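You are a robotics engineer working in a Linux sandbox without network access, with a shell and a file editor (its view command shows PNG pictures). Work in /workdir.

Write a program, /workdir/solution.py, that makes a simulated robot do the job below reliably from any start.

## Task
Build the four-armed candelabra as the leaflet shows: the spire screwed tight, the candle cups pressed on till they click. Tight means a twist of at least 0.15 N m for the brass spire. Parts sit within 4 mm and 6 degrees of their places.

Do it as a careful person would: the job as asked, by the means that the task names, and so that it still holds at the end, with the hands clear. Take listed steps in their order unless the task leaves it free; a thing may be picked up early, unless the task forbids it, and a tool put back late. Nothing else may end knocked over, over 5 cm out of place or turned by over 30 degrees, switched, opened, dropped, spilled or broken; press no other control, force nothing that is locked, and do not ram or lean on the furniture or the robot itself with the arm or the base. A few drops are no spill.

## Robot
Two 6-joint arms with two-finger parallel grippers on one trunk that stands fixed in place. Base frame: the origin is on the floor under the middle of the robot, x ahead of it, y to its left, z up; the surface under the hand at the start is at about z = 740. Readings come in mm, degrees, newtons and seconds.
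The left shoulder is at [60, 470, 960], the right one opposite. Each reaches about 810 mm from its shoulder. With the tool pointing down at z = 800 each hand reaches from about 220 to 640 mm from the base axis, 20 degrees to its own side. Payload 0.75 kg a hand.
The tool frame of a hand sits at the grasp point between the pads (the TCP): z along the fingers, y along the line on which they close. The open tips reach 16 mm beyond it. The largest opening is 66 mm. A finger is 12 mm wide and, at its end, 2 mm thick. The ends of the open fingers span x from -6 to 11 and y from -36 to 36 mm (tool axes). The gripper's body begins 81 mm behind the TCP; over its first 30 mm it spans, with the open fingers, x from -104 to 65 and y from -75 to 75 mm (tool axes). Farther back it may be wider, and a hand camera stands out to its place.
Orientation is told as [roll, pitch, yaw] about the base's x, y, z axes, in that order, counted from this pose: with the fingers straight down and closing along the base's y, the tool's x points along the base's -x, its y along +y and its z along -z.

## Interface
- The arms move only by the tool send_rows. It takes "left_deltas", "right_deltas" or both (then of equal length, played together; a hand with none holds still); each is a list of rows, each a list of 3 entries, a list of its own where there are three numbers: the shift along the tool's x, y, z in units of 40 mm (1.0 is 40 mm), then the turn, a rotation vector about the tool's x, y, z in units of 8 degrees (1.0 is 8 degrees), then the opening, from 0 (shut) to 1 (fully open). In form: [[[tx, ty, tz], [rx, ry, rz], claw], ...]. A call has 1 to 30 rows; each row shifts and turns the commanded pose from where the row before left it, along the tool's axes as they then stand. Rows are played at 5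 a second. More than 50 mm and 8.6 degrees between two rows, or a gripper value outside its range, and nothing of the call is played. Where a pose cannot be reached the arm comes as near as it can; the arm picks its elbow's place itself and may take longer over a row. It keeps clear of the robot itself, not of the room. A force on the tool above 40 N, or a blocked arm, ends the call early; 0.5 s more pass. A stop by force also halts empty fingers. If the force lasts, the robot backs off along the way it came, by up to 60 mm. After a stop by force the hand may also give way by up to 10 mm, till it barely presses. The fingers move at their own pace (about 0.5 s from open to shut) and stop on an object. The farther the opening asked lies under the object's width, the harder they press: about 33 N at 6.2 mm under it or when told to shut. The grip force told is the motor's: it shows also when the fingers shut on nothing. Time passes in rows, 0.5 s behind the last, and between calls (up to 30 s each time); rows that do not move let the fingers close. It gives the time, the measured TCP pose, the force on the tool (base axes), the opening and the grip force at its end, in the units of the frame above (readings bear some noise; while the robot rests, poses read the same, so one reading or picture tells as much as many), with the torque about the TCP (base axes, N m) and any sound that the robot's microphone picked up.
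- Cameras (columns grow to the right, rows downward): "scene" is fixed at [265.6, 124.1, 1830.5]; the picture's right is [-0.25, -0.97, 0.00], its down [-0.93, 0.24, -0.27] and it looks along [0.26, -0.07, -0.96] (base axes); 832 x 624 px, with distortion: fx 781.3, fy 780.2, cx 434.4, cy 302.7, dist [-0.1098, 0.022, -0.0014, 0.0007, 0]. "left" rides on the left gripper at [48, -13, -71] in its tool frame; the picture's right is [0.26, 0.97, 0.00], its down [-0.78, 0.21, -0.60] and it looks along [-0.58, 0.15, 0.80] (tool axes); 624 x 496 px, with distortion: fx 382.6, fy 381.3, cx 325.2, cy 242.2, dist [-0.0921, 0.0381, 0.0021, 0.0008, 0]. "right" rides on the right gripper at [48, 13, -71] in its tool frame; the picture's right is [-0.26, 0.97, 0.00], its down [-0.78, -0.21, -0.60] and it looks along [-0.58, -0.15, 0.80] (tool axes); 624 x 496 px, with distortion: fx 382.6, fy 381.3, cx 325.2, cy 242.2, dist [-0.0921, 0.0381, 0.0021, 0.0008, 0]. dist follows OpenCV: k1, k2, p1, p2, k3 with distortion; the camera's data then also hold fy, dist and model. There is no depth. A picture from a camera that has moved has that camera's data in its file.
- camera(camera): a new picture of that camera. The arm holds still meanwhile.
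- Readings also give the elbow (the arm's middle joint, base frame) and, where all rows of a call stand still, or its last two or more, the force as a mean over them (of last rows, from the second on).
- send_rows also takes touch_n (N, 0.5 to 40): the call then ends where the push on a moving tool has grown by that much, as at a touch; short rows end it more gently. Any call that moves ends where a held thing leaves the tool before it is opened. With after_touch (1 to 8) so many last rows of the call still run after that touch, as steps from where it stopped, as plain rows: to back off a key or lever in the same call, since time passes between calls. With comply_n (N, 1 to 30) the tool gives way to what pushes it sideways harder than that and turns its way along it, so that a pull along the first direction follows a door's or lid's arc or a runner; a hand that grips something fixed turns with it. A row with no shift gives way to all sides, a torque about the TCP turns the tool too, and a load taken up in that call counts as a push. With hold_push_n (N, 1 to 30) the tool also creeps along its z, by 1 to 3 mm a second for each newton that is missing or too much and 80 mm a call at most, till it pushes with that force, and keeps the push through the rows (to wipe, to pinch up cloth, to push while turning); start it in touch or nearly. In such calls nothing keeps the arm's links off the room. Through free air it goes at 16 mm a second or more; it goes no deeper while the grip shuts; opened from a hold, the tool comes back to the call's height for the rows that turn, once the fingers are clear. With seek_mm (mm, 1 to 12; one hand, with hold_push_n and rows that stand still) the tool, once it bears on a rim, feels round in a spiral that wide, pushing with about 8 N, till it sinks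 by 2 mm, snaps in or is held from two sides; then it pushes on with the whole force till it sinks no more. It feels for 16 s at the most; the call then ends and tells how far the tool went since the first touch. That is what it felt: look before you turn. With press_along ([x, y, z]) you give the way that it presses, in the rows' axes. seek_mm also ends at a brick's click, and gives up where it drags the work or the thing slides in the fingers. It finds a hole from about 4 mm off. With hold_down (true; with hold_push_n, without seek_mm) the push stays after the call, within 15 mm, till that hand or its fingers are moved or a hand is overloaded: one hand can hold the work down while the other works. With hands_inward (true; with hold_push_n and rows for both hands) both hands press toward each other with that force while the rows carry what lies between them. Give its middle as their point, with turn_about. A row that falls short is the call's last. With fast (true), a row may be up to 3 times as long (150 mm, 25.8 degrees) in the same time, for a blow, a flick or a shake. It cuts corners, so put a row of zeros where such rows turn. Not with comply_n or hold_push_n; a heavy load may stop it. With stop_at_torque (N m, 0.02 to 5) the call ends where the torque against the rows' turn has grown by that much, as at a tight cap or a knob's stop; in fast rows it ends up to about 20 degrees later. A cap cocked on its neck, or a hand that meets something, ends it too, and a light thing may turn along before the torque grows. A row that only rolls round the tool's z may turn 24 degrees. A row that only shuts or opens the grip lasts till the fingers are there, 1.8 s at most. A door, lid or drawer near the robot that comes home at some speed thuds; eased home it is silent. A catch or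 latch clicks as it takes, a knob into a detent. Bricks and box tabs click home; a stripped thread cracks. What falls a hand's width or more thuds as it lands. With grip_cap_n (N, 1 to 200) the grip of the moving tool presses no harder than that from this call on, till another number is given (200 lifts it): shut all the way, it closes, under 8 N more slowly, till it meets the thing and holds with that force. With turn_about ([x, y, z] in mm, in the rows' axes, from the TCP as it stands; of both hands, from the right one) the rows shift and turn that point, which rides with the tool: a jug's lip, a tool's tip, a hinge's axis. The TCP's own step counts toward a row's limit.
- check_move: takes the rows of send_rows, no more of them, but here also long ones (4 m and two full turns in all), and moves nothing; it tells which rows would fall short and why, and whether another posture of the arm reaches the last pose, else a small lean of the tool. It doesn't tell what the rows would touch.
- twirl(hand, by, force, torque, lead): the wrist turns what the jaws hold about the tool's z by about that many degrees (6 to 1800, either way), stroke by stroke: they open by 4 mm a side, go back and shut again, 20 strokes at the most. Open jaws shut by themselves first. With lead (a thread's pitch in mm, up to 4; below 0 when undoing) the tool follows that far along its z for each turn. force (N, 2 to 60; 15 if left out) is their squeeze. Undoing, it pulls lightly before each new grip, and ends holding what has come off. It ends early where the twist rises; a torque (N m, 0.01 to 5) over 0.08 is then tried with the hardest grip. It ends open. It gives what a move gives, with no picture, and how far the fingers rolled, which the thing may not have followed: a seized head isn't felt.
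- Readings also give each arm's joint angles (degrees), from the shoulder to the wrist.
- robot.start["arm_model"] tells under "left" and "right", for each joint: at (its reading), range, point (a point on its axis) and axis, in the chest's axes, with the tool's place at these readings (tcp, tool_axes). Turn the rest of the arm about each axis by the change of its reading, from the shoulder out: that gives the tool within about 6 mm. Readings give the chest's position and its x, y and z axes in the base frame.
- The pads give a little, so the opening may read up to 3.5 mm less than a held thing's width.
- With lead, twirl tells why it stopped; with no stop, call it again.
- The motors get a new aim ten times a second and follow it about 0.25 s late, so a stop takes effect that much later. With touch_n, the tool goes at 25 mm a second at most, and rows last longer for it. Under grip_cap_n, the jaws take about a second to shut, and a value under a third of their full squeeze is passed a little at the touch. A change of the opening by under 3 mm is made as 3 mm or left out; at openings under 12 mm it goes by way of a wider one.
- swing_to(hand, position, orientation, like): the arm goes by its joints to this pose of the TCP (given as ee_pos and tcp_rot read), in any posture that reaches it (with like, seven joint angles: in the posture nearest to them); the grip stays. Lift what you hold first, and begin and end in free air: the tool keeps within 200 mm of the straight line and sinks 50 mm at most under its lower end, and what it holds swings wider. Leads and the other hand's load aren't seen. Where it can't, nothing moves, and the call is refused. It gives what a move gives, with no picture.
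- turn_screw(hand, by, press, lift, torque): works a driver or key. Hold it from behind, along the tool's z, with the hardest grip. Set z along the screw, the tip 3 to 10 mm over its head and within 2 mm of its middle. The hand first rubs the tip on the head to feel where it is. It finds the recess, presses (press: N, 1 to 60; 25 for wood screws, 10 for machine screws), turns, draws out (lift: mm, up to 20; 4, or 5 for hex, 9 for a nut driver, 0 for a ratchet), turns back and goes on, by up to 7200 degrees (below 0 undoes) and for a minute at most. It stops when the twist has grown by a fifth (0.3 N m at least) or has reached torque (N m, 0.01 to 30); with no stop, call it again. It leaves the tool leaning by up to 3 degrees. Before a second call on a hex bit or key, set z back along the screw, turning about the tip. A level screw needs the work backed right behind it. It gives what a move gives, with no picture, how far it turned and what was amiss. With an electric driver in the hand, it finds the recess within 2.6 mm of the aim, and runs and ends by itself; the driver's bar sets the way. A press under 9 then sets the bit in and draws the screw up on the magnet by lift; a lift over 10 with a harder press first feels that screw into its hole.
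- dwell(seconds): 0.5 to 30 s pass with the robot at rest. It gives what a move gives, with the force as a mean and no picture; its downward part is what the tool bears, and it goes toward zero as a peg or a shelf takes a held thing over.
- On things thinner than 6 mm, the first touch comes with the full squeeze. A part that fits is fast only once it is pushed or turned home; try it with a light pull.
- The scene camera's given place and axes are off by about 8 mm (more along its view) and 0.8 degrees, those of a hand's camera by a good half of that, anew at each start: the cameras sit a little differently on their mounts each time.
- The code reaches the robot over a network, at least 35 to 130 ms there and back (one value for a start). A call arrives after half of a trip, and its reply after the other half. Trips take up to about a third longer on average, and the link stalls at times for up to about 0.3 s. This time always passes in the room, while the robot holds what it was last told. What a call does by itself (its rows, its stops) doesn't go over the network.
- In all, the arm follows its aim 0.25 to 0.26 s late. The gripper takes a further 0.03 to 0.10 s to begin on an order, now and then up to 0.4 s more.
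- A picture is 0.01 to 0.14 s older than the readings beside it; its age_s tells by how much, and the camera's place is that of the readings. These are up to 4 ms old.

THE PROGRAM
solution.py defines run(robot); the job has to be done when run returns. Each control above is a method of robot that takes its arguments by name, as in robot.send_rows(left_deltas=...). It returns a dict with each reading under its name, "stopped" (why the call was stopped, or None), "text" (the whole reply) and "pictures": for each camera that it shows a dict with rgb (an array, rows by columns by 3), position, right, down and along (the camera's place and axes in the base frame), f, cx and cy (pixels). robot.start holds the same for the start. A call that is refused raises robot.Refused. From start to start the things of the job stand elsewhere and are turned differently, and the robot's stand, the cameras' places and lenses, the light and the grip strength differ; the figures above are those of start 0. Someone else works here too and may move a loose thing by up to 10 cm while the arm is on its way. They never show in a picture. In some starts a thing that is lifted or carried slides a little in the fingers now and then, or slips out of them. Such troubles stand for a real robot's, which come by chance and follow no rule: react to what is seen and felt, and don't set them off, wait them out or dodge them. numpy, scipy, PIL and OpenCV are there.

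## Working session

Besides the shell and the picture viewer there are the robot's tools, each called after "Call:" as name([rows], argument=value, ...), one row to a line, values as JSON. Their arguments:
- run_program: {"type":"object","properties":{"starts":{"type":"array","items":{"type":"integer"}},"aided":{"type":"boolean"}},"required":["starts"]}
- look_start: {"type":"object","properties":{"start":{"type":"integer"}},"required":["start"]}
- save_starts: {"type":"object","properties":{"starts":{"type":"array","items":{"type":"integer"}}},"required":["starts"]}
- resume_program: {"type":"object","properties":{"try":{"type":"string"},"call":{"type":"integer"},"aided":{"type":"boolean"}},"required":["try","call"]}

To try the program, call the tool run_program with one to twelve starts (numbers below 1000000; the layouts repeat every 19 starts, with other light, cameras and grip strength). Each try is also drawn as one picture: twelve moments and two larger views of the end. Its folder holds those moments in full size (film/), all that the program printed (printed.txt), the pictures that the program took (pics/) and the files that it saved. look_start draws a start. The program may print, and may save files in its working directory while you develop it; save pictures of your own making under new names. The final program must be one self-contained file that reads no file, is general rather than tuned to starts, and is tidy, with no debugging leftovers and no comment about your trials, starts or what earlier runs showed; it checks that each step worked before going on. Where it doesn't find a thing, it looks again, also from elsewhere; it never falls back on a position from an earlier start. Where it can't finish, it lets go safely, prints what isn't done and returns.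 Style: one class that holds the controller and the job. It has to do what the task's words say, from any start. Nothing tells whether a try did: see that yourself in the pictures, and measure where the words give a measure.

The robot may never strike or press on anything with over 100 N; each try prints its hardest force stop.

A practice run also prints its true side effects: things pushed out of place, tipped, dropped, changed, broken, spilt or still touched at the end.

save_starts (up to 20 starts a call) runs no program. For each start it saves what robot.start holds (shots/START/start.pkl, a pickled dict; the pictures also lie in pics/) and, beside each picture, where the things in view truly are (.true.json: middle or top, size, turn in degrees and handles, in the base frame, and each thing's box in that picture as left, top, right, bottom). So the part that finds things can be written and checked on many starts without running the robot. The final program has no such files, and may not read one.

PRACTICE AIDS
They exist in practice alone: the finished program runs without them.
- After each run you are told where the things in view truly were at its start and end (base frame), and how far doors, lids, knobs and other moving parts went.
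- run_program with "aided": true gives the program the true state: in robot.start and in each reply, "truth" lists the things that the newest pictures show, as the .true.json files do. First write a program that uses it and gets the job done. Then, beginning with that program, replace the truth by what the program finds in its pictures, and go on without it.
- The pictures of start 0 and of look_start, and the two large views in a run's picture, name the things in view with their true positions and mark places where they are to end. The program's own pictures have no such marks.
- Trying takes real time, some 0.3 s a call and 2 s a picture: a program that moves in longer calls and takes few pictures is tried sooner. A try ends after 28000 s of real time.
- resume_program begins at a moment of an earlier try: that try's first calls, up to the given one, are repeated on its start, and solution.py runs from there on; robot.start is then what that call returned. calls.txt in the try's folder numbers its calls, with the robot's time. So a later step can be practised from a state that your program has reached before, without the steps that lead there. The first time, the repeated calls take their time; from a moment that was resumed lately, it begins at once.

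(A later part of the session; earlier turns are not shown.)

```bash
cd /workdir; awk -F'[][]' '$2>=395 && $2<=1150' runs/038_start89/log.txt | cut -c1-200 | grep -v "refit\|work sup" | head -230
```

```text
[398]   twists -0.11 -0.12 -0.09 -0.12 -0.14 -0.11 -0.09 -0.11 0.36 0.3 0.24 0.22 -0.09 0.19 0.2 0.32 0.25 -0.08 0.36 0.36 0.34 0.34 -0.1 0.38 0.39 0.43 0.33
[400]   SEATED spire 6.7 sup 0.37/227 fill 0.98 [1.7 0.3 6.8][-0.2  1.1  0. ]
[403]   SEATED spire 1.4 sup 0.28/424 fill 0.99 [0.5 0.2 1.4][-0.7 -0.1 -0. ]
[403] take arm [526. 218. 788.] left tilt 17 at [72. -0. 23.] w 16.5 score -0.7 seat t=1033
[412]   gripped 14.6
[414]   held arm gap 14.6 moved 2.1 sup 0.35/110 max 0.37  [-0.7  0.2 -1.6][ 0.1 -0.6  1. ]
[418]   held arm gap 14.6 moved 1.5 sup 0.26/232 max 0.27  [-0.8  0.3  1.1][0.  0.1 0.1]
[418]   sight seat 0.16/187 [-0.2 -0.1  0. ][-0.2 -0.  -0.1] held 0.29/352 [-0.1  0.4  0.1][ 0.3 -0.2 -0.1] at [5.  2.2 9.2]
[422]   held arm gap 14.6 moved 1.4 sup 0.34/252 max 0.34  [0.2 0.2 0.4][ 0.2 -0.4  0.6]
[422]   sight seat 0.21/283 [ 0.7  0.2 -0. ][-0.3 -0.6 -0.2] held 0.35/377 [-0.1  0.1  0.1][ 0.1 -0.  -0.1] at [2.8 3.2 7.6]
[422]   CROSS [0.3 1.2 0.5] angle 56 dist [220.4 221.6]
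[424]   held arm gap 14.6 moved 0.1 sup 0.35/251 max 0.35  [-0.   0.   0.1][ 0.   0.1 -0. ]
[424]   sight seat 0.22/283 [ 0.5  0.4 -0. ][-0.1 -0.5 -0.1] held 0.35/384 [-0.   0.   0.1][-0.1  0.1 -0.1] at [2.4 1.6 7.2]
[429]   held arm gap 14.6 moved 0.3 sup 0.36/260 max 0.36  [-0.  0.  0.][-0.1  0.1 -0.2]
[429]   sight seat 0.22/281 [ 0.4 -0.4  0.1][-0.4 -0.6 -0.1] held 0.36/385 [-0.   0.   0.2][ 0.2 -0.1  0.1] at [-0.6  0.5  3.4]
[434]   held arm gap 14.6 moved 7.0 sup 0.34/260 max 0.35  [ 0.3  0.1 -0.4][-1.1  4.7 -0.5]
[436]   held arm gap 14.6 moved 1.0 sup 0.35/258 max 0.35  [0.1 0.1 0.2][-0.6  0.6 -0.2]
[436]   NOT HOME [-0.7 -3.2 23.1]
[436]   WITHDRAW 38.0
[437] TROUBLE the arm has shifted in the fingers | advance deliver install put_on enter enter sight sight check_slip
[442]   held arm gap 14.6 moved 0.5 sup 0.33/280 max 0.33  [-0.2 -0.  -0.5][ 0.3 -0.2 -0.1]
[442]   sight seat 0.15/190 [ 0.5  0.4 -0.5][-0.1 -0.1 -0.1] held 0.34/413 [ 0.  -0.1 -0.4][ 0.  -0.1 -0.1] at [ 1.2  1.  10.9]
[445]   held arm gap 14.6 moved 1.2 sup 0.21/190 max 0.24  [ 0.1 -0.1  0.2][-0.7  0.4 -0.4]
[445]   sight seat 0.15/186 [-0.1  0.4 -0.1][-0.2 -0.  -0.1] held 0.23/247 [ 0.7  0.  -0.8][-0.1  0.2 -0.1] at [ 1.2 -2.5 11.4]
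[445]   CROSS [3.9 0.  1.5] angle 30 dist [225.3 222.7]
[447]   held arm gap 14.6 moved 2.2 sup 0.23/183 max 0.23  [-0.6 -0.1  0.4][-0.5  1.5 -1. ]
[447]   sight seat 0.15/173 [ 0.2  0.2 -0.4][-0.1 -0.1 -0. ] held 0.23/235 [ 0.2 -0.2  0.1][-0.9  0.8 -0.1] at [-3.4 -4.9 13.3]
[451]   held arm gap 14.6 moved 2.9 sup 0.23/191 max 0.26  [ 0.3  0.1 -0.4][ 0.2  2.  -0.1]
[451]   sight seat 0.15/143 [-0.1  0.4 -0.2][-0.1 -0.  -0.1] held 0.24/248 [-0.1  0.2 -0.1][ 0.2 -0.2 -0.1] at [-0.9 -1.1  6.3]
[457]   held arm gap 14.4 moved 11.9 sup 0.26/191 max 0.26  [ 1.2  0.1 -1. ][0.6 8.8 0.8]
[459]   held arm gap 14.4 moved 0.7 sup 0.26/189 max 0.26  [ 0.1  0.  -0.2][-0.1  0.4  0.1]
[459]   NOT HOME [-4.9  0.4 26.5]
[459]   WITHDRAW 38.0
[460] TROUBLE the arm has shifted in the fingers | advance deliver install put_on enter enter sight sight check_slip
[460]   set down [529. 318. 788.] tool 38 lean 0
[466]   held arm gap 14.4 moved 2.0 sup 0.34/209 max 0.34  [ 0.7 -0.2 -0.6][ 1.2 -0.7  1. ]
[466]   sight seat 0.29/237 [ 0.1 -1.   0.1][-0.4  0.1  0.1] held 0.35/316 [ 0.1 -0.1 -0.3][ 0.4 -0.4  0.5] at [-1.5  2.9  7.7]
[469]   held arm gap 14.4 moved 0.6 sup 0.32/211 max 0.32  [ 0.  -0.1 -0.2][-0.   0.1 -0.2]
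[469]   sight seat 0.30/237 [ 0.2 -1.5 -0.1][-0.3  0.1  0.1] held 0.33/314 [ 0.  -0.   0.1][ 0.3 -0.1  0.1] at [-1.   3.6  6.3]
[469]   CROSS [ 0.5  0.3 -0.4] angle 0 dist [380.9 380.7]
[471]   held arm gap 14.4 moved 0.7 sup 0.34/212 max 0.35  [ 0.1 -0.2 -0.1][-0.5  0.1  0.2]
[471]   sight seat 0.30/237 [ 0.4 -1.7 -0.1][-0.3  0.1  0. ] held 0.33/315 [ 0.1 -0.1 -0.1][-0.1 -0.3  0.3] at [-1.1  3.9  6.2]
[476]   held arm gap 14.4 moved 0.4 sup 0.32/217 max 0.32  [ 0.  -0.1 -0.1][ 0.4 -0.2 -0. ]
[476]   sight seat 0.30/231 [ 0.5 -2.2 -0.3][-0.2  0.1  0.1] held 0.32/329 [ 0.  -0.2 -0.1][ 0.4 -0.2  0.3] at [1.7 1.  2.6]
[482]   held arm gap 14.4 moved 0.1 sup 0.34/211 max 0.34  [ 0.  -0.1 -0. ][-0.  -0.1  0. ]
[482]   sight seat 0.25/229 [ 0.2 -1.9 -0.3][-0.1  0.   0.1] held 0.34/316 [ 0.  -0.1 -0. ][ 0.4 -0.2  0.2] at [ 2.   0.3 -6.6]
[482]   ENTERED
[484]   slide 22.0 [ 2.   0.3 15.4] [1.9 1.2 7.4] [1.9 1.  0.7]
[486]   held arm gap 14.4 moved 0.3 sup 0.34/186 max 0.35  [ 0.  -0.  -0.1][-0.1  0.1  0. ]
[486]   HOME [2.  1.2 0.6]
[486]   let go gap 14.4
[489] take arm [526. 317. 791.] left tilt 9 at [68. -4. 25.] w 16.7 score 0.3 seat t=1193
[500]   gripped 14.6
[502]   held arm gap 14.6 moved 2.3 sup 0.29/158 max 0.30  [ 0.1 -0.1  0.5][ 1.  -0.5  0.7]
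[506]   held arm gap 14.6 moved 2.0 sup 0.31/311 max 0.32  [-0.6  0.2  1.4][-0.3  1.1 -0.1]
[506]   sight seat 0.13/307 [ 0.2 -0.3  0.4][-0.  -0.1  0. ] held 0.33/462 [-0.7  0.3  0.7][-0.7 -0.6 -0.6] at [-2.1  0.6  9.4]
[509]   held arm gap 14.6 moved 1.3 sup 0.30/296 max 0.32  [ 0.3  0.4 -0.4][1.1 0.3 0.5]
[509]   sight seat 0.19/377 [0.1 0.  0.3][-0.4 -0.4 -0.2] held 0.30/441 [0.2 0.1 0.2][0.6 1.3 0.2] at [-2.2  0.8  7.7]
[509]   CROSS [0.  0.2 0.1] angle 27 dist [219.4 171.3]
[511]   held arm gap 14.6 moved 0.4 sup 0.30/292 max 0.33  [-0.   0.1  0. ][-0.2 -0.2  0.1]
[511]   sight seat 0.18/371 [ 0.  -0.   0.1][-0.3 -0.4 -0.3] held 0.30/441 [-0.1  0.1  0.2][ 0.1  0.4 -0.1] at [-2.3  0.6  7.6]
[516]   held arm gap 14.6 moved 0.2 sup 0.30/293 max 0.34  [0.  0.  0.2][-0.2  0.1  0.1]
[516]   sight seat 0.18/360 [-0.6 -1.7 -0.3][-0.3 -0.5 -0.3] held 0.31/442 [ 0.2 -0.1 -0.4][ 0.1 -0.1  0.1] at [-0.3  1.6  5.1]
[520]   held arm gap 14.4 moved 3.1 sup 0.29/288 max 0.31  [-0.5  0.3  0.1][-2.3  0.1 -0.5]
[520]   sight seat 0.19/336 [-1.2 -2.5 -0.5][-0.5 -0.2 -0.2] held 0.31/440 [ 0.2  0.1 -0.2][-0.1 -0.3  0. ] at [ 0.5 -1.4 -0.8]
[520]   WITHDRAW 27.0
[523]   held arm gap 14.4 moved 0.4 sup 0.33/292 max 0.34  [-0.1  0.   0.2][ 0.1 -0.2  0. ]
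[523]   sight seat 0.17/359 [-1.  -2.3 -0.4][-0.4 -0.3 -0.3] held 0.33/433 [ 0.2 -0.  -0.3][ 0.1 -0.1  0.2] at [-1.8 -2.7  2.7]
[528]   held arm gap 14.4 moved 1.5 sup 0.33/283 max 0.33  [-0.3  0.1  0.8][0.4 0.1 0.3]
[528]   sight seat 0.18/340 [-0.7 -1.9 -0.4][-0.4 -0.3 -0.1] held 0.33/425 [-0.  -0.  -0.1][-0.1  0.  -0.1] at [1.7 0.5 4. ]
[534]   held arm gap 14.6 moved 4.2 sup 0.31/286 max 0.32  [ 0.3  0.1 -0.9][-1.4  2.4  1.3]
[534]   sight seat 0.17/326 [-1.  -2.6 -0.2][-0.5 -0.5 -0.2] held 0.32/425 [ 0.3  0.  -0.2][-0.  -0.2  0.3] at [ 0.2 -1.6 -1.2]
[534]   WITHDRAW 27.0
[537]   held arm gap 14.4 moved 1.8 sup 0.32/278 max 0.32  [-0.3 -0.1  0.3][ 1.1  0.1 -0.3]
[537]   sight seat 0.17/345 [-0.9 -2.1 -0.4][-0.5 -0.2 -0.2] held 0.33/419 [ 0.1 -0.1 -0.4][ 0.3 -0.   0. ] at [ 0.4 -2.7  3.2]
[542]   held arm gap 14.4 moved 0.6 sup 0.30/281 max 0.33  [0.1 0.  0.2][0.3 0.7 0.2]
[542]   sight seat 0.19/340 [-0.8 -3.  -0.6][-0.5 -0.5 -0.2] held 0.33/418 [ 0.5 -0.  -0.1][0.4 0.7 0.5] at [0.1 0.5 2.8]
[548]   held arm gap 14.4 moved 1.2 sup 0.30/286 max 0.34  [-0.   0.1  0. ][-0.6  0.7 -0.1]
[548]   sight seat 0.18/335 [-1.1 -2.2 -0.2][-0.5 -0.4 -0.3] held 0.32/429 [ 0.1  0.1 -0.1][0.1 0.  0.1] at [ 0.3 -1.9 -1.2]
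[548]   WITHDRAW 27.0
[549]   NOT ENTERED
[549]   WITHDRAW 34.0
[553]   held arm gap 14.4 moved 0.5 sup 0.30/284 max 0.31  [-0.2 -0.1  0.4][ 0.   0.1 -0.2]
[553]   sight seat 0.15/281 [-1.8 -1.2 -1. ][-0.4 -0.2 -0.3] held 0.31/422 [ 0.1 -0.2 -0.2][-0. -0. -0.] at [ 1.2 -3.8 13. ]
[557]   held arm gap 14.4 moved 0.5 sup 0.26/245 max 0.26  [ 0.2 -0.  -0.4][0.5 0.2 0.1]
[557]   sight seat 0.18/286 [-2.1 -0.  -0.2][-0.3  0.  -0.3] held 0.25/359 [ 0.4 -0.3 -1.1][ 0.2 -0.6  0.1] at [ 3.2 -5.1 14. ]
[557]   CROSS [ 3.1 -0.7  0.5] angle 31 dist [221.2 288.5]
[559]   held arm gap 14.4 moved 0.2 sup 0.27/241 max 0.28  [ 0.  -0.2 -0.1][ 0.  -0.1 -0.1]
[559]   sight seat 0.17/383 [-1.8 -0.9 -0.8][-0.2 -0.  -0.4] held 0.25/363 [ 0.3 -0.3 -0.8][-0.1 -0.5  0.1] at [ 0.1 -4.1 14.8]
[563]   held arm gap 14.4 moved 0.5 sup 0.22/242 max 0.24  [-0.2 -0.2  0.1][-0.2 -0.6 -0. ]
[563]   sight seat 0.20/306 [-2.4 -0.5 -0.1][-0.2  0.  -0.2] held 0.23/359 [ 0.3 -0.  -0.4][0.4 0.2 0.2] at [ 0.8 -0.4  3.9]
[569]   held arm gap 14.4 moved 0.7 sup 0.24/243 max 0.25  [-0.4 -0.1  0.3][-0.3 -0.5 -0.2]
[569]   sight seat 0.19/272 [-2.2 -0.5 -0.2][-0.2  0.1 -0.3] held 0.23/364 [ 0.3 -0.  -0.1][-0.1  0.3  0.1] at [2.1 0.9 2.4]
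[569]   WITHDRAW 27.0
[572]   held arm gap 14.4 moved 1.0 sup 0.24/241 max 0.24  [ 0.  0. -0.][-0.2  1.1 -0.1]
[572]   sight seat 0.20/320 [-1.8 -1.1 -0.5][-0.3  0.1 -0.4] held 0.24/360 [ 0.3  0.  -0.4][-0.  -0.   0.1] at [-0.9  0.4  6. ]
[578]   held arm gap 14.4 moved 0.8 sup 0.25/238 max 0.26  [-0.2  0.   0.3][0.3 0.1 0.2]
[578]   sight seat 0.19/279 [-2.  -0.6  0.1][-0.1  0.1 -0.2] held 0.24/356 [ 0.3  0.1 -0.2][0.2 0.  0.3] at [1.5 1.1 2. ]
[578]   WITHDRAW 27.0
[581]   held arm gap 14.4 moved 0.9 sup 0.22/239 max 0.25  [-0.2  0.   0. ][ 0.5 -0.3 -0.1]
[581]   sight seat 0.20/306 [-1.3 -1.2 -0.6][-0.3  0.1 -0.3] held 0.25/351 [ 0.2  0.1 -0. ][-0.4  0.5 -0.1] at [-0.6  1.3  5.2]
[585]   held arm gap 14.4 moved 1.1 sup 0.22/225 max 0.22  [ 0.1 -0.   0.1][-0.6  0.6 -0.1]
[585]   sight seat 0.20/283 [-1.4 -1.  -0.5][-0.1  0.2 -0.3] held 0.22/340 [ 0.1 -0.  -0.2][-0.1 -0.   0.1] at [-0.4 -2.5  0.7]
[585]   WITHDRAW 27.0
[586]   NOT ENTERED
[586]   WITHDRAW 34.0
[587] TROUBLE the arm does not go on | advance deliver install put_on
[587]   set down [520. 169. 792.] tool 26 lean 0
[592]   held arm gap 14.4 moved 0.9 sup 0.32/257 max 0.32  [0.3 0.1 0. ][ 0.7  0.3 -0. ]
[592]   sight seat 0.34/418 [-0.3  0.  -0.2][ 0.1 -0.5 -0. ] held 0.32/383 [-0.1 -0.   0.2][-0.2  0.  -0.2] at [ 5.8 -2.6 12.4]
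[595]   held arm gap 14.4 moved 0.5 sup 0.33/274 max 0.33  [ 0.2  0.2 -0.2][0.4 0.  0.2]
[595]   sight seat 0.34/419 [-0.1  0.  -0. ][-0.   0.2 -0. ] held 0.34/408 [-0.   0.1  0. ][0. 0. 0.] at [ 5.8 -3.4 13.2]
[595]   CROSS [ 0.4 -1.2 -0.9] angle 38 dist [175.  219.3]
[597]   held arm gap 14.4 moved 0.3 sup 0.33/273 max 0.33  [-0.1  0.1  0.3][-0.   0.1 -0.1]
[597]   sight seat 0.35/287 [-0.1  0.1 -0.1][-0.1  0.1  0.1] held 0.34/410 [ 0.  -0.  -0.1][0.1 0.1 0. ] at [ 5.6 -2.4 14.2]
[602]   held arm gap 14.4 moved 0.6 sup 0.33/287 max 0.33  [-0.3  0.1  0.4][-0.1  0.2 -0.2]
[602]   sight seat 0.34/278 [-0.2  0.1 -0.1][-0.  -0.   0.1] held 0.33/426 [-0.  0.  0.][-0.  -0.1 -0. ] at [ 0.7 -0.6  4.1]
[605]   held arm gap 14.4 moved 0.7 sup 0.30/285 max 0.30  [-0.2  0.1 -0.1][-0.4 -1.2  0. ]
[605]   sight seat 0.30/275 [-0.3  0.1  0. ][-0.   0.   0.1] held 0.31/428 [ 0.  -0.   0.2][0.1 0.4 0. ] at [ 0.2  0.3 -3.3]
[605]   ENTERED
[608]   slide 22.0 [ 0.2  0.3 18.7] [-0.2  0.5 12.2] [-0.4  0.6  5.4] [-0.4  0.2 -0.4]
[610]   held arm gap 14.4 moved 1.4 sup 0.33/243 max 0.35  [ 0.3  0.1 -0.3][-0.2  0.9  0.9]
[610]   HOME [-0.5  0.4  0.6]
[610]   let go gap 14.4
[613] take arm [524. 168. 788.] left tilt 19 at [70. -6. 21.] w 16.2 score 0.9 seat t=1441
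[622]   gripped 14.8
[624]   held arm gap 14.8 moved 2.3 sup 0.41/40 max 0.42  [ 0.   0.2 -0.8][0.3 3.8 0.1]
[630]   held arm gap 14.8 moved 2.0 sup 0.34/175 max 0.36  [-0.6  0.   1. ][-0.6  0.3  0.6]
[630]   sight seat 0.23/323 [-0.1  0.5  0.3][ 0.  -0.4 -0.2] held 0.36/261 [-0.7  0.   0.7][-0.4 -2.5  0.8] at [-1.4  0.7 10.5]
[633]   held arm gap 14.8 moved 0.8 sup 0.37/177 max 0.37  [-0.3 -0.   0.3][-0.2 -0.4  0.7]
[633]   sight seat 0.21/321 [-0.1  0.6  0.4][-0.1 -0.3 -0.2] held 0.36/267 [-0.3 -0.   0.3][-0.2 -1.2  0.4] at [-1.2  1.  10.3]
[633]   CROSS [0. 0. 0.] angle 1 dist [172.7 173.2]
[635]   held arm gap 14.8 moved 0.5 sup 0.37/177 max 0.37  [-0.1 -0.   0.3][ 0.1 -0.3  0.4]
[635]   sight seat 0.23/316 [-0.2  0.3  0.3][-0.1 -0.4 -0.1] held 0.36/263 [-0.2 -0.   0.2][-0.2 -0.8 -0.1] at [-1.1  1.  10.3]
[640]   held arm gap 14.8 moved 1.2 sup 0.34/178 max 0.34  [ 0.3 -0.  -0.1][-0.1  1.2  0.1]
[640]   sight seat 0.26/311 [-0.4  0.1  0.4][-0.  -0.3 -0.4] held 0.34/271 [-0.2  0.1  0.1][-0.3 -0.7 -0.6] at [-2.1  0.4  4.4]
[646]   held arm gap 14.6 moved 5.0 sup 0.30/190 max 0.34  [-0.  -0.1 -0.6][ 2.3 -1.5  1.8]
[646]   sight seat 0.28/279 [-0.1 -0.2  0.3][ 0.1 -0.3 -0.8] held 0.32/279 [0.  0.1 0.4][0.1 1.  0.7] at [-0.4  4.8 -0.4]
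[646]   WITHDRAW 27.0
[649]   held arm gap 14.6 moved 1.0 sup 0.36/184 max 0.37  [ 0.1 -0.2 -0.5][-0.4  0.8  0.3]
[649]   sight seat 0.32/294 [-0.1 -0.2  0.2][ 0.1 -0.4 -0.6] held 0.36/276 [-0.2 -0.   0.4][-0.1 -0.2 -0.3] at [0.1 5.  4.5]
[654]   held arm gap 14.6 moved 1.2 sup 0.37/180 max 0.37  [ 0.2 -0.1 -0.7][0.2 0.3 0.3]
[654]   sight seat 0.30/320 [-0.  -0.   0.2][ 0.  -0.2 -0.1] held 0.37/277 [0.1 0.1 0. ][-0.4  0.4 -0.2] at [-2.   1.4  5.6]
[659]   held arm gap 14.8 moved 3.8 sup 0.36/184 max 0.36  [-0.1 -0.1 -0.4][ 1.6 -2.3  0.9]
[659]   sight seat 0.29/293 [-0.   0.2  0.2][ 0.1 -0.1  0. ] held 0.37/279 [-0.1 -0.   0.1][-0.1 -0.1 -0. ] at [-2.1  0.9  2. ]
[659]   WITHDRAW 27.0
[662]   held arm gap 14.6 moved 1.0 sup 0.35/183 max 0.35  [-0.1 -0.1 -0. ][-0.6 -1.1 -0.2]
[662]   sight seat 0.32/308 [-0.   0.1  0.1][-0.  -0.2 -0. ] held 0.35/275 [-0.1  0.1  0.2][-0.4 -1.8 -0.6] at [-3.1 -2.6  4.2]
[667]   held arm gap 14.6 moved 2.2 sup 0.39/182 max 0.39  [ 0.1 -0.1 -0.2][0.2 2.3 0.8]
[667]   sight seat 0.31/285 [-0.1  0.2  0.1][ 0.1 -0.1  0.1] held 0.38/281 [-0.2  0.   0.4][-0.1 -0.1  0. ] at [-1.4  1.5  4.1]
[673]   held arm gap 14.6 moved 2.1 sup 0.36/184 max 0.38  [ 0.  -0.1 -0.5][ 0.8 -0.9  0.5]
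[673]   sight seat 0.32/271 [-0.1  0.3  0.3][-0.  -0.2  0.2] held 0.36/277 [-0.1 -0.   0. ][-0.  -0.2 -0.1] at [-0.2  2.2  2. ]
[673]   WITHDRAW 27.0
[674]   NOT ENTERED
[674]   WITHDRAW 34.0
[679]   held arm gap 14.6 moved 6.3 sup 0.26/149 max 0.26  [-0.2  0.1  0. ][ 1.8 -2.5 -3. ]
[681]   held arm gap 14.6 moved 0.6 sup 0.27/153 max 0.27  [0.1 0.1 0.4][ 0.6  0.6 -0.2]
[681]   NOT HOME [ 2.1 -3.7 38.7]
[681]   WITHDRAW 38.0
[682] TROUBLE the arm has shifted in the fingers | advance deliver install put_on cross_sight cross_sight sight sight check_slip
[682]   set down [524. 167. 789.] tool 26 lean 0
[688]   held arm gap 14.6 moved 2.6 sup 0.27/169 max 0.32  [ 0.1 -0.  -1.1][-2.3 -0.2 -1.1]
[688]   sight seat 0.38/299 [-0.1  0.  -0. ][0.1 0.3 0.1] held 0.29/251 [ 0.3  0.1 -0.6][-0.8 -0.9 -0.6] at [ 3.7 -1.1  9.1]
[691]   held arm gap 14.6 moved 1.0 sup 0.32/168 max 0.35  [ 0.3  0.1 -0.6][ 0.4  0.1 -0.1]
[691]   sight seat 0.34/322 [-0.2 -0.1  0.4][ 0.  -0.5 -0.1] held 0.35/249 [ 0.2  0.1 -0.4][ 0.2 -0.5 -0.3] at [ 2.3 -2.2 10.1]
[691]   CROSS [-1.3 -2.5 -1.1] angle 42 dist [174.4 170.5]
[693]   held arm gap 14.6 moved 0.3 sup 0.33/166 max 0.36  [ 0. -0.  0.][0.1 0.2 0.2]
[693]   sight seat 0.39/189 [-0.2 -0.   0.1][-0.1 -0.3 -0.1] held 0.35/240 [ 0.1  0.  -0.1][ 0.2 -0.2 -0.2] at [ 3.4  0.1 11.5]
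[697]   held arm gap 14.6 moved 0.5 sup 0.36/182 max 0.36  [ 0.   0.  -0.1][-0.4  0.1  0.2]
[697]   sight seat 0.36/190 [-0.2 -0.1  0. ][-0.1 -0.4 -0.1] held 0.34/281 [ 0.2 -0.  -0.3][-0.  -0.1 -0.3] at [ 0.5 -0.6  4.5]
[700]   held arm gap 14.6 moved 0.5 sup 0.33/175 max 0.33  [-0.1 -0.   0.4][0.4 0.5 0.1]
[700]   sight seat 0.36/187 [-0.4  0.  -0.1][-0.2 -0.2 -0.1] held 0.33/265 [ 0.1  0.  -0.2][ 0.1  0.1 -0. ] at [-0.3  0.9 -6.2]
[700]   ENTERED
[702]   slide 22.0 [-0.3  0.9 15.8] [0.7 0.9 5.7] [ 0.2  1.4 -1.2]
[704]   held arm gap 14.6 moved 0.7 sup 0.39/168 max 0.39  [-0.1  0.  -0.1][-0.3 -0.8  0.4]
[704]   HOME [-0.3  1.4 -1. ]
[704]   let go gap 14.6
[707] take arm [524. 171. 789.] left tilt 20 at [74. -7. 24.] w 16.6 score 1.4 seat t=1633
[720]   gripped 14.6
[722]   held arm gap 14.6 moved 3.9 sup 0.33/86 max 0.35  [ 0.2  0.3 -0.4][ 0.8 -1.1  2.5]
[727]   held arm gap 14.6 moved 2.5 sup 0.33/240 max 0.33  [-0.4  0.3  0.5][ 0.2 -1.3 -0.7]
[727]   sight seat 0.25/215 [-0.2  0.1  0.2][-0.1  0.1  0. ] held 0.35/359 [-0.2  0.3  0.5][ 0.1 -0.  -0.3] at [ 5.6 -2.6 11. ]
[730]   held arm gap 14.6 moved 0.9 sup 0.38/225 max 0.38  [ 0.5 -0.1 -0.5][0.2 0.  0.4]
[730]   sight seat 0.33/267 [-0.   0.2  0.3][-0.1 -0.2  0.1] held 0.38/334 [ 0.1 -0.1 -0.4][-0.  -0.2  0.1] at [ 1.8 -2.8  8.9]
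[730]   CROSS [0.1 1.4 0.5] angle 56 dist [220.1 222. ]
[732]   held arm gap 14.6 moved 0.4 sup 0.37/220 max 0.37  [ 0.2 -0.1 -0.2][-0.  -0.1  0.1]
[732]   sight seat 0.34/263 [-0.1  0.1  0.1][-0.1 -0.2  0.1] held 0.37/334 [-0.  -0.  -0.3][-0.1 -0.1 -0. ] at [ 1.9 -4.   8.3]
[737]   held arm gap 14.6 moved 0.9 sup 0.37/222 max 0.39  [-0.3  0.1  0.7][ 0.2 -0.1  0. ]
[737]   sight seat 0.33/263 [-0.1  0.2 -0.1][-0.1 -0.2  0.2] held 0.38/331 [-0.1  0.   0.2][0.  0.1 0. ] at [2.4 1.2 6.8]
[742]   held arm gap 14.6 moved 0.4 sup 0.34/224 max 0.38  [ 0.1 -0.1 -0.2][-0.3 -0.2  0.1]
[742]   sight seat 0.33/262 [-0.   0.2 -0.1][-0.1 -0.2  0.1] held 0.37/329 [ 0.2  0.  -0.4][ 0.3 -0.1  0.1] at [ 0.3 -0.3  4.8]
[748]   held arm gap 14.6 moved 3.0 sup 0.38/215 max 0.38  [0.1 0.  0.2][-0.2  2.2 -0.2]
[748]   sight seat 0.31/254 [-0.1  0.2 -0.1][-0.1 -0.2  0. ] held 0.38/323 [ 0.  -0.  -0.1][-0.2 -0.  -0.2] at [-0.4  0.2 -5.8]
[748]   ENTERED
[750]   slide 22.0 [-0.4  0.2 16.2] [-0.5 -1.   5.9] [ 0.2 -0.9 -2.8]
[752]   held arm gap 14.6 moved 2.2 sup 0.33/210 max 0.33  [ 0.2  0.1 -0.1][-0.3  1.1  0.9]
[752]   HOME [-0.7 -0.2 -1.3]
[752]   let go gap 14.6
[757]   SEATED arm 0.6 sup 0.37/408 fill 0.99 [ 1.  -0.1 -0.5][ 1.6 -0.8  0.1]
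[757] take arm [536.  58. 764.] left tilt 12 at [72. 10. 21.] w 16.0 score -0.7 seat t=1718
[767]   gripped 13.8
[769]   held arm gap 13.8 moved 5.7 sup 0.38/120 max 0.38  [-0.7  0.2  1. ][-2.2 -2.7 -0.3]
[774]   held arm gap 13.8 moved 2.4 sup 0.27/275 max 0.30  [-0.5  0.6  1.2][1.7 2.  0.6]
[774]   sight seat 0.26/215 [-0.3  0.3 -0.5][-0.3  0.1 -0.3] held 0.30/421 [-0.2  0.4  0.6][ 0.4 -0.2  0.2] at [-1.5  2.5 10.1]
[778]   held arm gap 13.8 moved 0.7 sup 0.28/246 max 0.30  [-0.3 -0.1  0.1][-0.2 -0.2  0.5]
[778]   sight seat 0.25/230 [-0.2  0.2 -0.3][-0.1  0.3 -0.2] held 0.30/369 [-0.1  0.1  0.1][0.2 0.  0.1] at [-1.7  2.4  9. ]
[778]   CROSS [ 0.5 -1.1  0.9] angle 24 dist [171.8 172.1]
[780]   held arm gap 13.8 moved 0.3 sup 0.29/244 max 0.30  [ 0.1 -0.  -0. ][-0.  -0.3  0.1]
[780]   sight seat 0.23/230 [-0.2  0.  -0.3][-0.1  0.3 -0.2] held 0.29/369 [-0.1  0.  -0. ][-0.   0.1  0. ] at [-2.2  3.4  7.9]
[785]   held arm gap 13.8 moved 0.1 sup 0.29/244 max 0.30  [ 0.1 -0.   0. ][ 0.  -0.1 -0.1]
[785]   sight seat 0.23/228 [-0.  -0.1 -0.5][-0.2  0.4 -0.1] held 0.31/368 [-0.  0.  0.][ 0.1 -0.2 -0.1] at [-0.6 -0.   6.9]
[791]   held arm gap 13.8 moved 0.3 sup 0.29/249 max 0.29  [ 0.  -0.  -0.1][-0.1 -0.   0.2]
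[791]   sight seat 0.21/221 [-0.1 -0.  -0.3][-0.   0.2 -0.1] held 0.29/372 [-0.  0. -0.][-0.   0.1 -0. ] at [-0.5  0.3 -3.6]
[791]   ENTERED
[797]   slide 22.0 [-0.5  0.3 18.4] [ 0.3  0.6 11. ] [ 0.4 -0.4  5.6] [ 0.4 -0.5  3.9] [ 0.6 -1.2  3. ] [ 0.5 -0.8  2.8] [ 0.5 -1.1  2.1]
[799]   held arm gap 13.8 moved 2.6 sup 0.28/232 max 0.28  [ 0.4 -0.1 -0.5][ 1.5  0.1 -0.3]
[799]   HOME [-1.1  1.4  2.9]
[799]   let go gap 13.8
[804]   SEATED arm 1.3 sup 0.27/411 fill 0.99 [-0.5  0.4 -1.3][ 0.5  1.5 -0.9]
[804] take arm [369. 162. 751.] left tilt 17 at [ 69. -12.  15.] w 14.8 score -1.1 seat t=1797
[814]   gripped 14.2
[816]   held arm gap 14.2 moved 1.6 sup 0.31/61 max 0.33  [ 0.9  0.2 -0.4][-0.7 -1.   0.3]
[820]   held arm gap 14.0 moved 1.8 sup 0.30/176 max 0.30  [0.2 0.2 0.2][ 1.2  1.1 -0.6]
[820]   sight seat 0.26/294 [-0.1 -0.1 -0.1][-0.1 -0.  -0.1] held 0.31/262 [-0.   0.1  0.2][ 0.8  0.4 -0.6] at [ 2.2 -1.6 10.2]
[823]   held arm gap 14.0 moved 2.2 sup 0.42/236 max 0.42  [-0.  -0.1 -0.3][-1.1 -0.8  1.2]
[823]   sight seat 0.26/270 [-0.3  0.6  0.5][ 0.2  0.2 -0. ] held 0.43/355 [ 0.  -0.1 -0.1][-0.2 -0.   0.3] at [ 0.2 -0.9  9.8]
[823]   CROSS [-1.1  1.3  1.2] angle 47 dist [173.  173.1]
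[825]   held arm gap 14.0 moved 0.1 sup 0.41/235 max 0.42  [ 0. -0. -0.][-0.  -0.1 -0.1]
[825]   sight seat 0.27/282 [-0.2  0.5  0.3][ 0.2 -0.   0.1] held 0.41/351 [ 0.1 -0.  -0.1][-0.1  0.   0. ] at [ 1.6 -2.1  8.3]
[829]   held arm gap 14.0 moved 0.3 sup 0.42/236 max 0.44  [-0.  0.  0.][ 0.2  0.1 -0. ]
```

```bash
cd /workdir; cat dev/figs.py; ls runs/038_start89/fig | grep -i "hub\|sight_arm" | head -70 | tr '\n' ' '; awk -F'[][]' '$2>=100 && $2<=420' runs/038_start89/log.txt | grep "SEATED\|work sup" | cut -c1-160
```

```text
import sys,glob,cv2,numpy as np
run=sys.argv[1]; pats=sys.argv[2:] or ['']
fs=sorted(f for f in glob.glob(f'/workdir/runs/{run}*/fig/*.jpg') if any(p in f.split('/')[-1] for p in pats))
ims=[cv2.imread(f) for f in fs]; rows=[]; cur=[]; W=1650
for im in ims:
    if sum(i.shape[1] for i in cur)+im.shape[1]>W: rows.append(cur); cur=[]
    cur.append(im)
rows.append(cur); rows=[np.hstack(r) for r in rows]; W=max(r.shape[1] for r in rows)
cv2.imwrite('/workdir/view/f.png',np.vstack([np.pad(r,((0,0),(0,W-r.shape[1]),(0,0))) for r in rows])); print(len(fs))
0117_010_refit_hub.jpg 0123_011_held_hub.jpg 0127_012_sight_hub.jpg 0132_013_sight_hub.jpg 0135_014_sight_hub.jpg 0146_015_seated_hub.jpg 0418_041_sight_arm.jpg 0422_042_sight_arm.jpg 0424_043_sight_arm.jpg 0429_044_sight_arm.jpg 0442_046_sight_arm.jpg 0445_047_sight_arm.jpg 0447_048_sight_arm.jpg 0451_049_sight_arm.jpg 0466_051_sight_arm.jpg 0469_052_sight_arm.jpg 0471_053_sight_arm.jpg 0476_054_sight_arm.jpg 0482_055_sight_arm.jpg 0506_059_sight_arm.jpg 0509_060_sight_arm.jpg 0511_061_sight_arm.jpg 0516_062_sight_arm.jpg 0520_063_sight_arm.jpg 0523_064_sight_arm.jpg 0528_065_sight_arm.jpg 0534_067_sight_arm.jpg 0537_068_sight_arm.jpg 0542_069_sight_arm.jpg 0548_070_sight_arm.jpg 0553_071_sight_arm.jpg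 0557_072_sight_arm.jpg 0559_073_sight_arm.jpg 0563_074_sight_arm.jpg 0569_075_sight_arm.jpg 0572_076_sight_arm.jpg 0578_077_sight_arm.jpg 0581_078_sight_arm.jpg 0585_079_sight_arm.jpg 0592_080_sight_arm.jpg 0595_081_sight_arm.jpg 0597_082_sight_arm.jpg 0602_083_sight_arm.jpg 0605_084_sight_arm.jpg 0630_087_sight_arm.jpg 0633_088_sight_arm.jpg 0635_089_sight_arm.jpg 0640_090_sight_arm.jpg 0646_092_sight_arm.jpg 0649_093_sight_arm.jpg 0654_094_sight_arm.jpg 0659_095_sight_arm.jpg 0662_096_sight_arm.jpg 0667_097_sight_arm.jpg 0673_098_sight_arm.jpg 0688_100_sight_arm.jpg 0691_101_sight_arm.jpg 0693_102_sight_arm.jpg 0697_103_sight_arm.jpg 0700_104_sight_arm.jpg 0727_108_sight_arm.jpg 0730_109_sight_arm.jpg 0732_110_sight_arm.jpg 0737_111_sight_arm.jpg 0742_112_sight_arm.jpg 0748_113_sight_arm.jpg 0774_117_sight_arm.jpg 0778_118_sight_arm.jpg 0780_119_sight_arm.jpg 0785_120_sight_arm.jpg [111]   work sup 0.30 0.36 n 383 PUSHED [2.3 1.4 2.5][-0.1 -0.1 -0. ] slack [-1.  -1.4  1.8]
[111]   SEATED stem 0.6 sup 0.39/324 fill 0.97 [-0.4 -0.6  0.6][-0.4  0.3 -0. ]
[127]   work sup 0.34 0.35 n 154  [ 0.1 -0.1  0.3][-0. -0. -0.] slack [-1.  -1.7  2.3]
[132]   work sup 0.36 0.37 n 146  [-0.   0.1 -0. ][-0. -0. -0.] slack [-0.8 -1.4  2.2]
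[135]   work sup 0.35 0.36 n 148  [ 0.1 -0.3  0.3][ 0. -0. -0.] slack [-1.3 -1.5  2.6]
[146]   work sup 0.31 0.31 n 122  [-0.4  0.5  0. ][ 0.  0. -0.] slack [-1.2 -0.4  1.6]
[146]   SEATED hub 0.7 sup 0.32/407 fill 0.98 [-0.2 -0.2 -0.7][-0.5  0.5  1.2]
[163]   work sup 0.36 0.37 n 234  [ 0.1 -0.7 -0.7][-0.1 -0.  -0.1] slack [-1.9 -1.4  2.2]
[166]   work sup 0.28 0.36 n 252 PUSHED [ 0.1 -0.   0. ][-0.  -0.  -0.1] slack [-1.8 -1.7  2.4]
[172]   work sup 0.37 0.38 n 240  [ 0.1 -0.  -0.2][-0.  0. -0.] slack [-1.9 -1.7  2.1]
[183]   work sup 0.34 0.34 n 315  [ 0.1 -0.1 -0. ][-0.1 -0.   0.1] slack [-1.8 -1.5  2.1]
[183]   SEATED knop 0.6 sup 0.43/290 fill 0.92 [-0.1 -0.6  0.6][-0.3  0.3 -0. ]
[240]   work sup 0.26 0.26 n 517  [-2.4  2.   1. ][-0.  -0.1  0.1] slack [0.5 1.7 0.9]
[245]   work sup 0.25 0.25 n 507  [-0.3 -0.  -0.1][-0.  -0.1 -0.2] slack [0.  1.9 0.6]
[250]   work sup 0.26 0.26 n 491  [ 0.1 -0.1 -0.1][-0.  -0.1 -0.1] slack [0.1 2.  0.3]
[253]   work sup 0.26 0.27 n 505  [-0.3 -0.2 -0.4][-0.  -0.1 -0.1] slack [-0.   2.3  0.1]
[259]   work sup 0.26 0.27 n 492  [-0.  0.  0.][-0.  -0.1 -0. ] slack [-0.3  2.4  0.3]
[269]   work sup 0.22 0.23 n 328  [ 0.7  0.1 -1.1][-0.1  0.1 -0.3] slack
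[280]   work sup 0.24 0.25 n 323  [ 0.2  0.  -0.4][-0.   0.   0.1] slack
[292]   work sup 0.24 0.24 n 322  [ 0.1 -0.4 -0.4][-0.1  0.  -0.1] slack
[300]   work sup 0.22 0.22 n 324  [0.2 0.2 0.2][-0.1  0.  -0.2] slack
[312]   work sup 0.07 0.15 n 324 PUSHED [ 4.4 -0.1  0.9][ 0.  -0.  -0.5] slack
[323]   work sup 0.16 0.17 n 318  [-2.6 -1.5 -0.7][-0.   0.1 -0.3] slack
[334]   work sup 0.18 0.16 n 323  [0.1 0.2 0.3][ 0.   0.  -0.2] slack
[345]   work sup 0.14 0.16 n 318 PUSHED [0.2 0.3 0.2][-0.   0.  -0.1] slack
[358]   work sup 0.15 0.15 n 326  [0.5 0.1 0.4][-0.   0.1 -0. ] slack
[371]   work sup 0.18 0.17 n 304  [ 2.3  0.3 -0.2][ 0.   0.1 -0.2] slack
[385]   work sup 0.16 0.15 n 324  [ 0.2 -0.2  0.2][0. 0. 0.] slack
[400]   work sup 0.21 0.20 n 226  [ 0.1 -0.1 -0.9][ 0.1 -0.  -0.1] slack [0. 0. 0.]
[400]   SEATED spire 6.7 sup 0.37/227 fill 0.98 [1.7 0.3 6.8][-0.2  1.1  0. ]
[403]   work sup 0.18 0.17 n 376  [0.2 0.3 1. ][ 0.1  0.  -0.2] slack [0. 0. 0.] [ 0.4  0.9 -0.1]
[403]   SEATED spire 1.4 sup 0.28/424 fill 0.99 [0.5 0.2 1.4][-0.7 -0.1 -0. ]
[418]   work sup 0.21 0.22 n 270  [-1.2 -1.3 -0.3][ 0.1 -0.  -0.2] slack [-1.2 -0.3  1.2]
```

```bash
cd /workdir/dev; python figs.py 038_start89 0146_015 0259_ 0400_ 0403_ 0418_041 0429_044 0520_063 0569_075 0640_090 0742_112; ls ../runs/038_start89/fig | sed -n 18,45p | tr '\n' ' '
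```

```text
10
0163_018_sight_knop.jpg 0166_019_sight_knop.jpg 0172_020_sight_knop.jpg 0183_021_seated_knop.jpg 0190_022_refit_spire.jpg 0196_023_held_spire.jpg 0199_024_held_spire.jpg 0209_025_refit_spire.jpg 0211_026_refit_spire.jpg 0216_027_held_spire.jpg 0218_028_held_spire.jpg 0229_029_refit_spire.jpg 0231_030_refit_spire.jpg 0236_031_held_spire.jpg 0240_032_sight_spire.jpg 0245_033_sight_spire.jpg 0250_034_sight_spire.jpg 0253_035_sight_spire.jpg 0259_036_sight_spire.jpg 0400_037_seated_spire.jpg 0403_038_seated_spire.jpg 0409_039_refit_arm.jpg 0414_040_held_arm.jpg 0418_041_sight_arm.jpg 0422_042_sight_arm.jpg 0424_043_sight_arm.jpg 0429_044_sight_arm.jpg 0434_045_held_arm.jpg 
```

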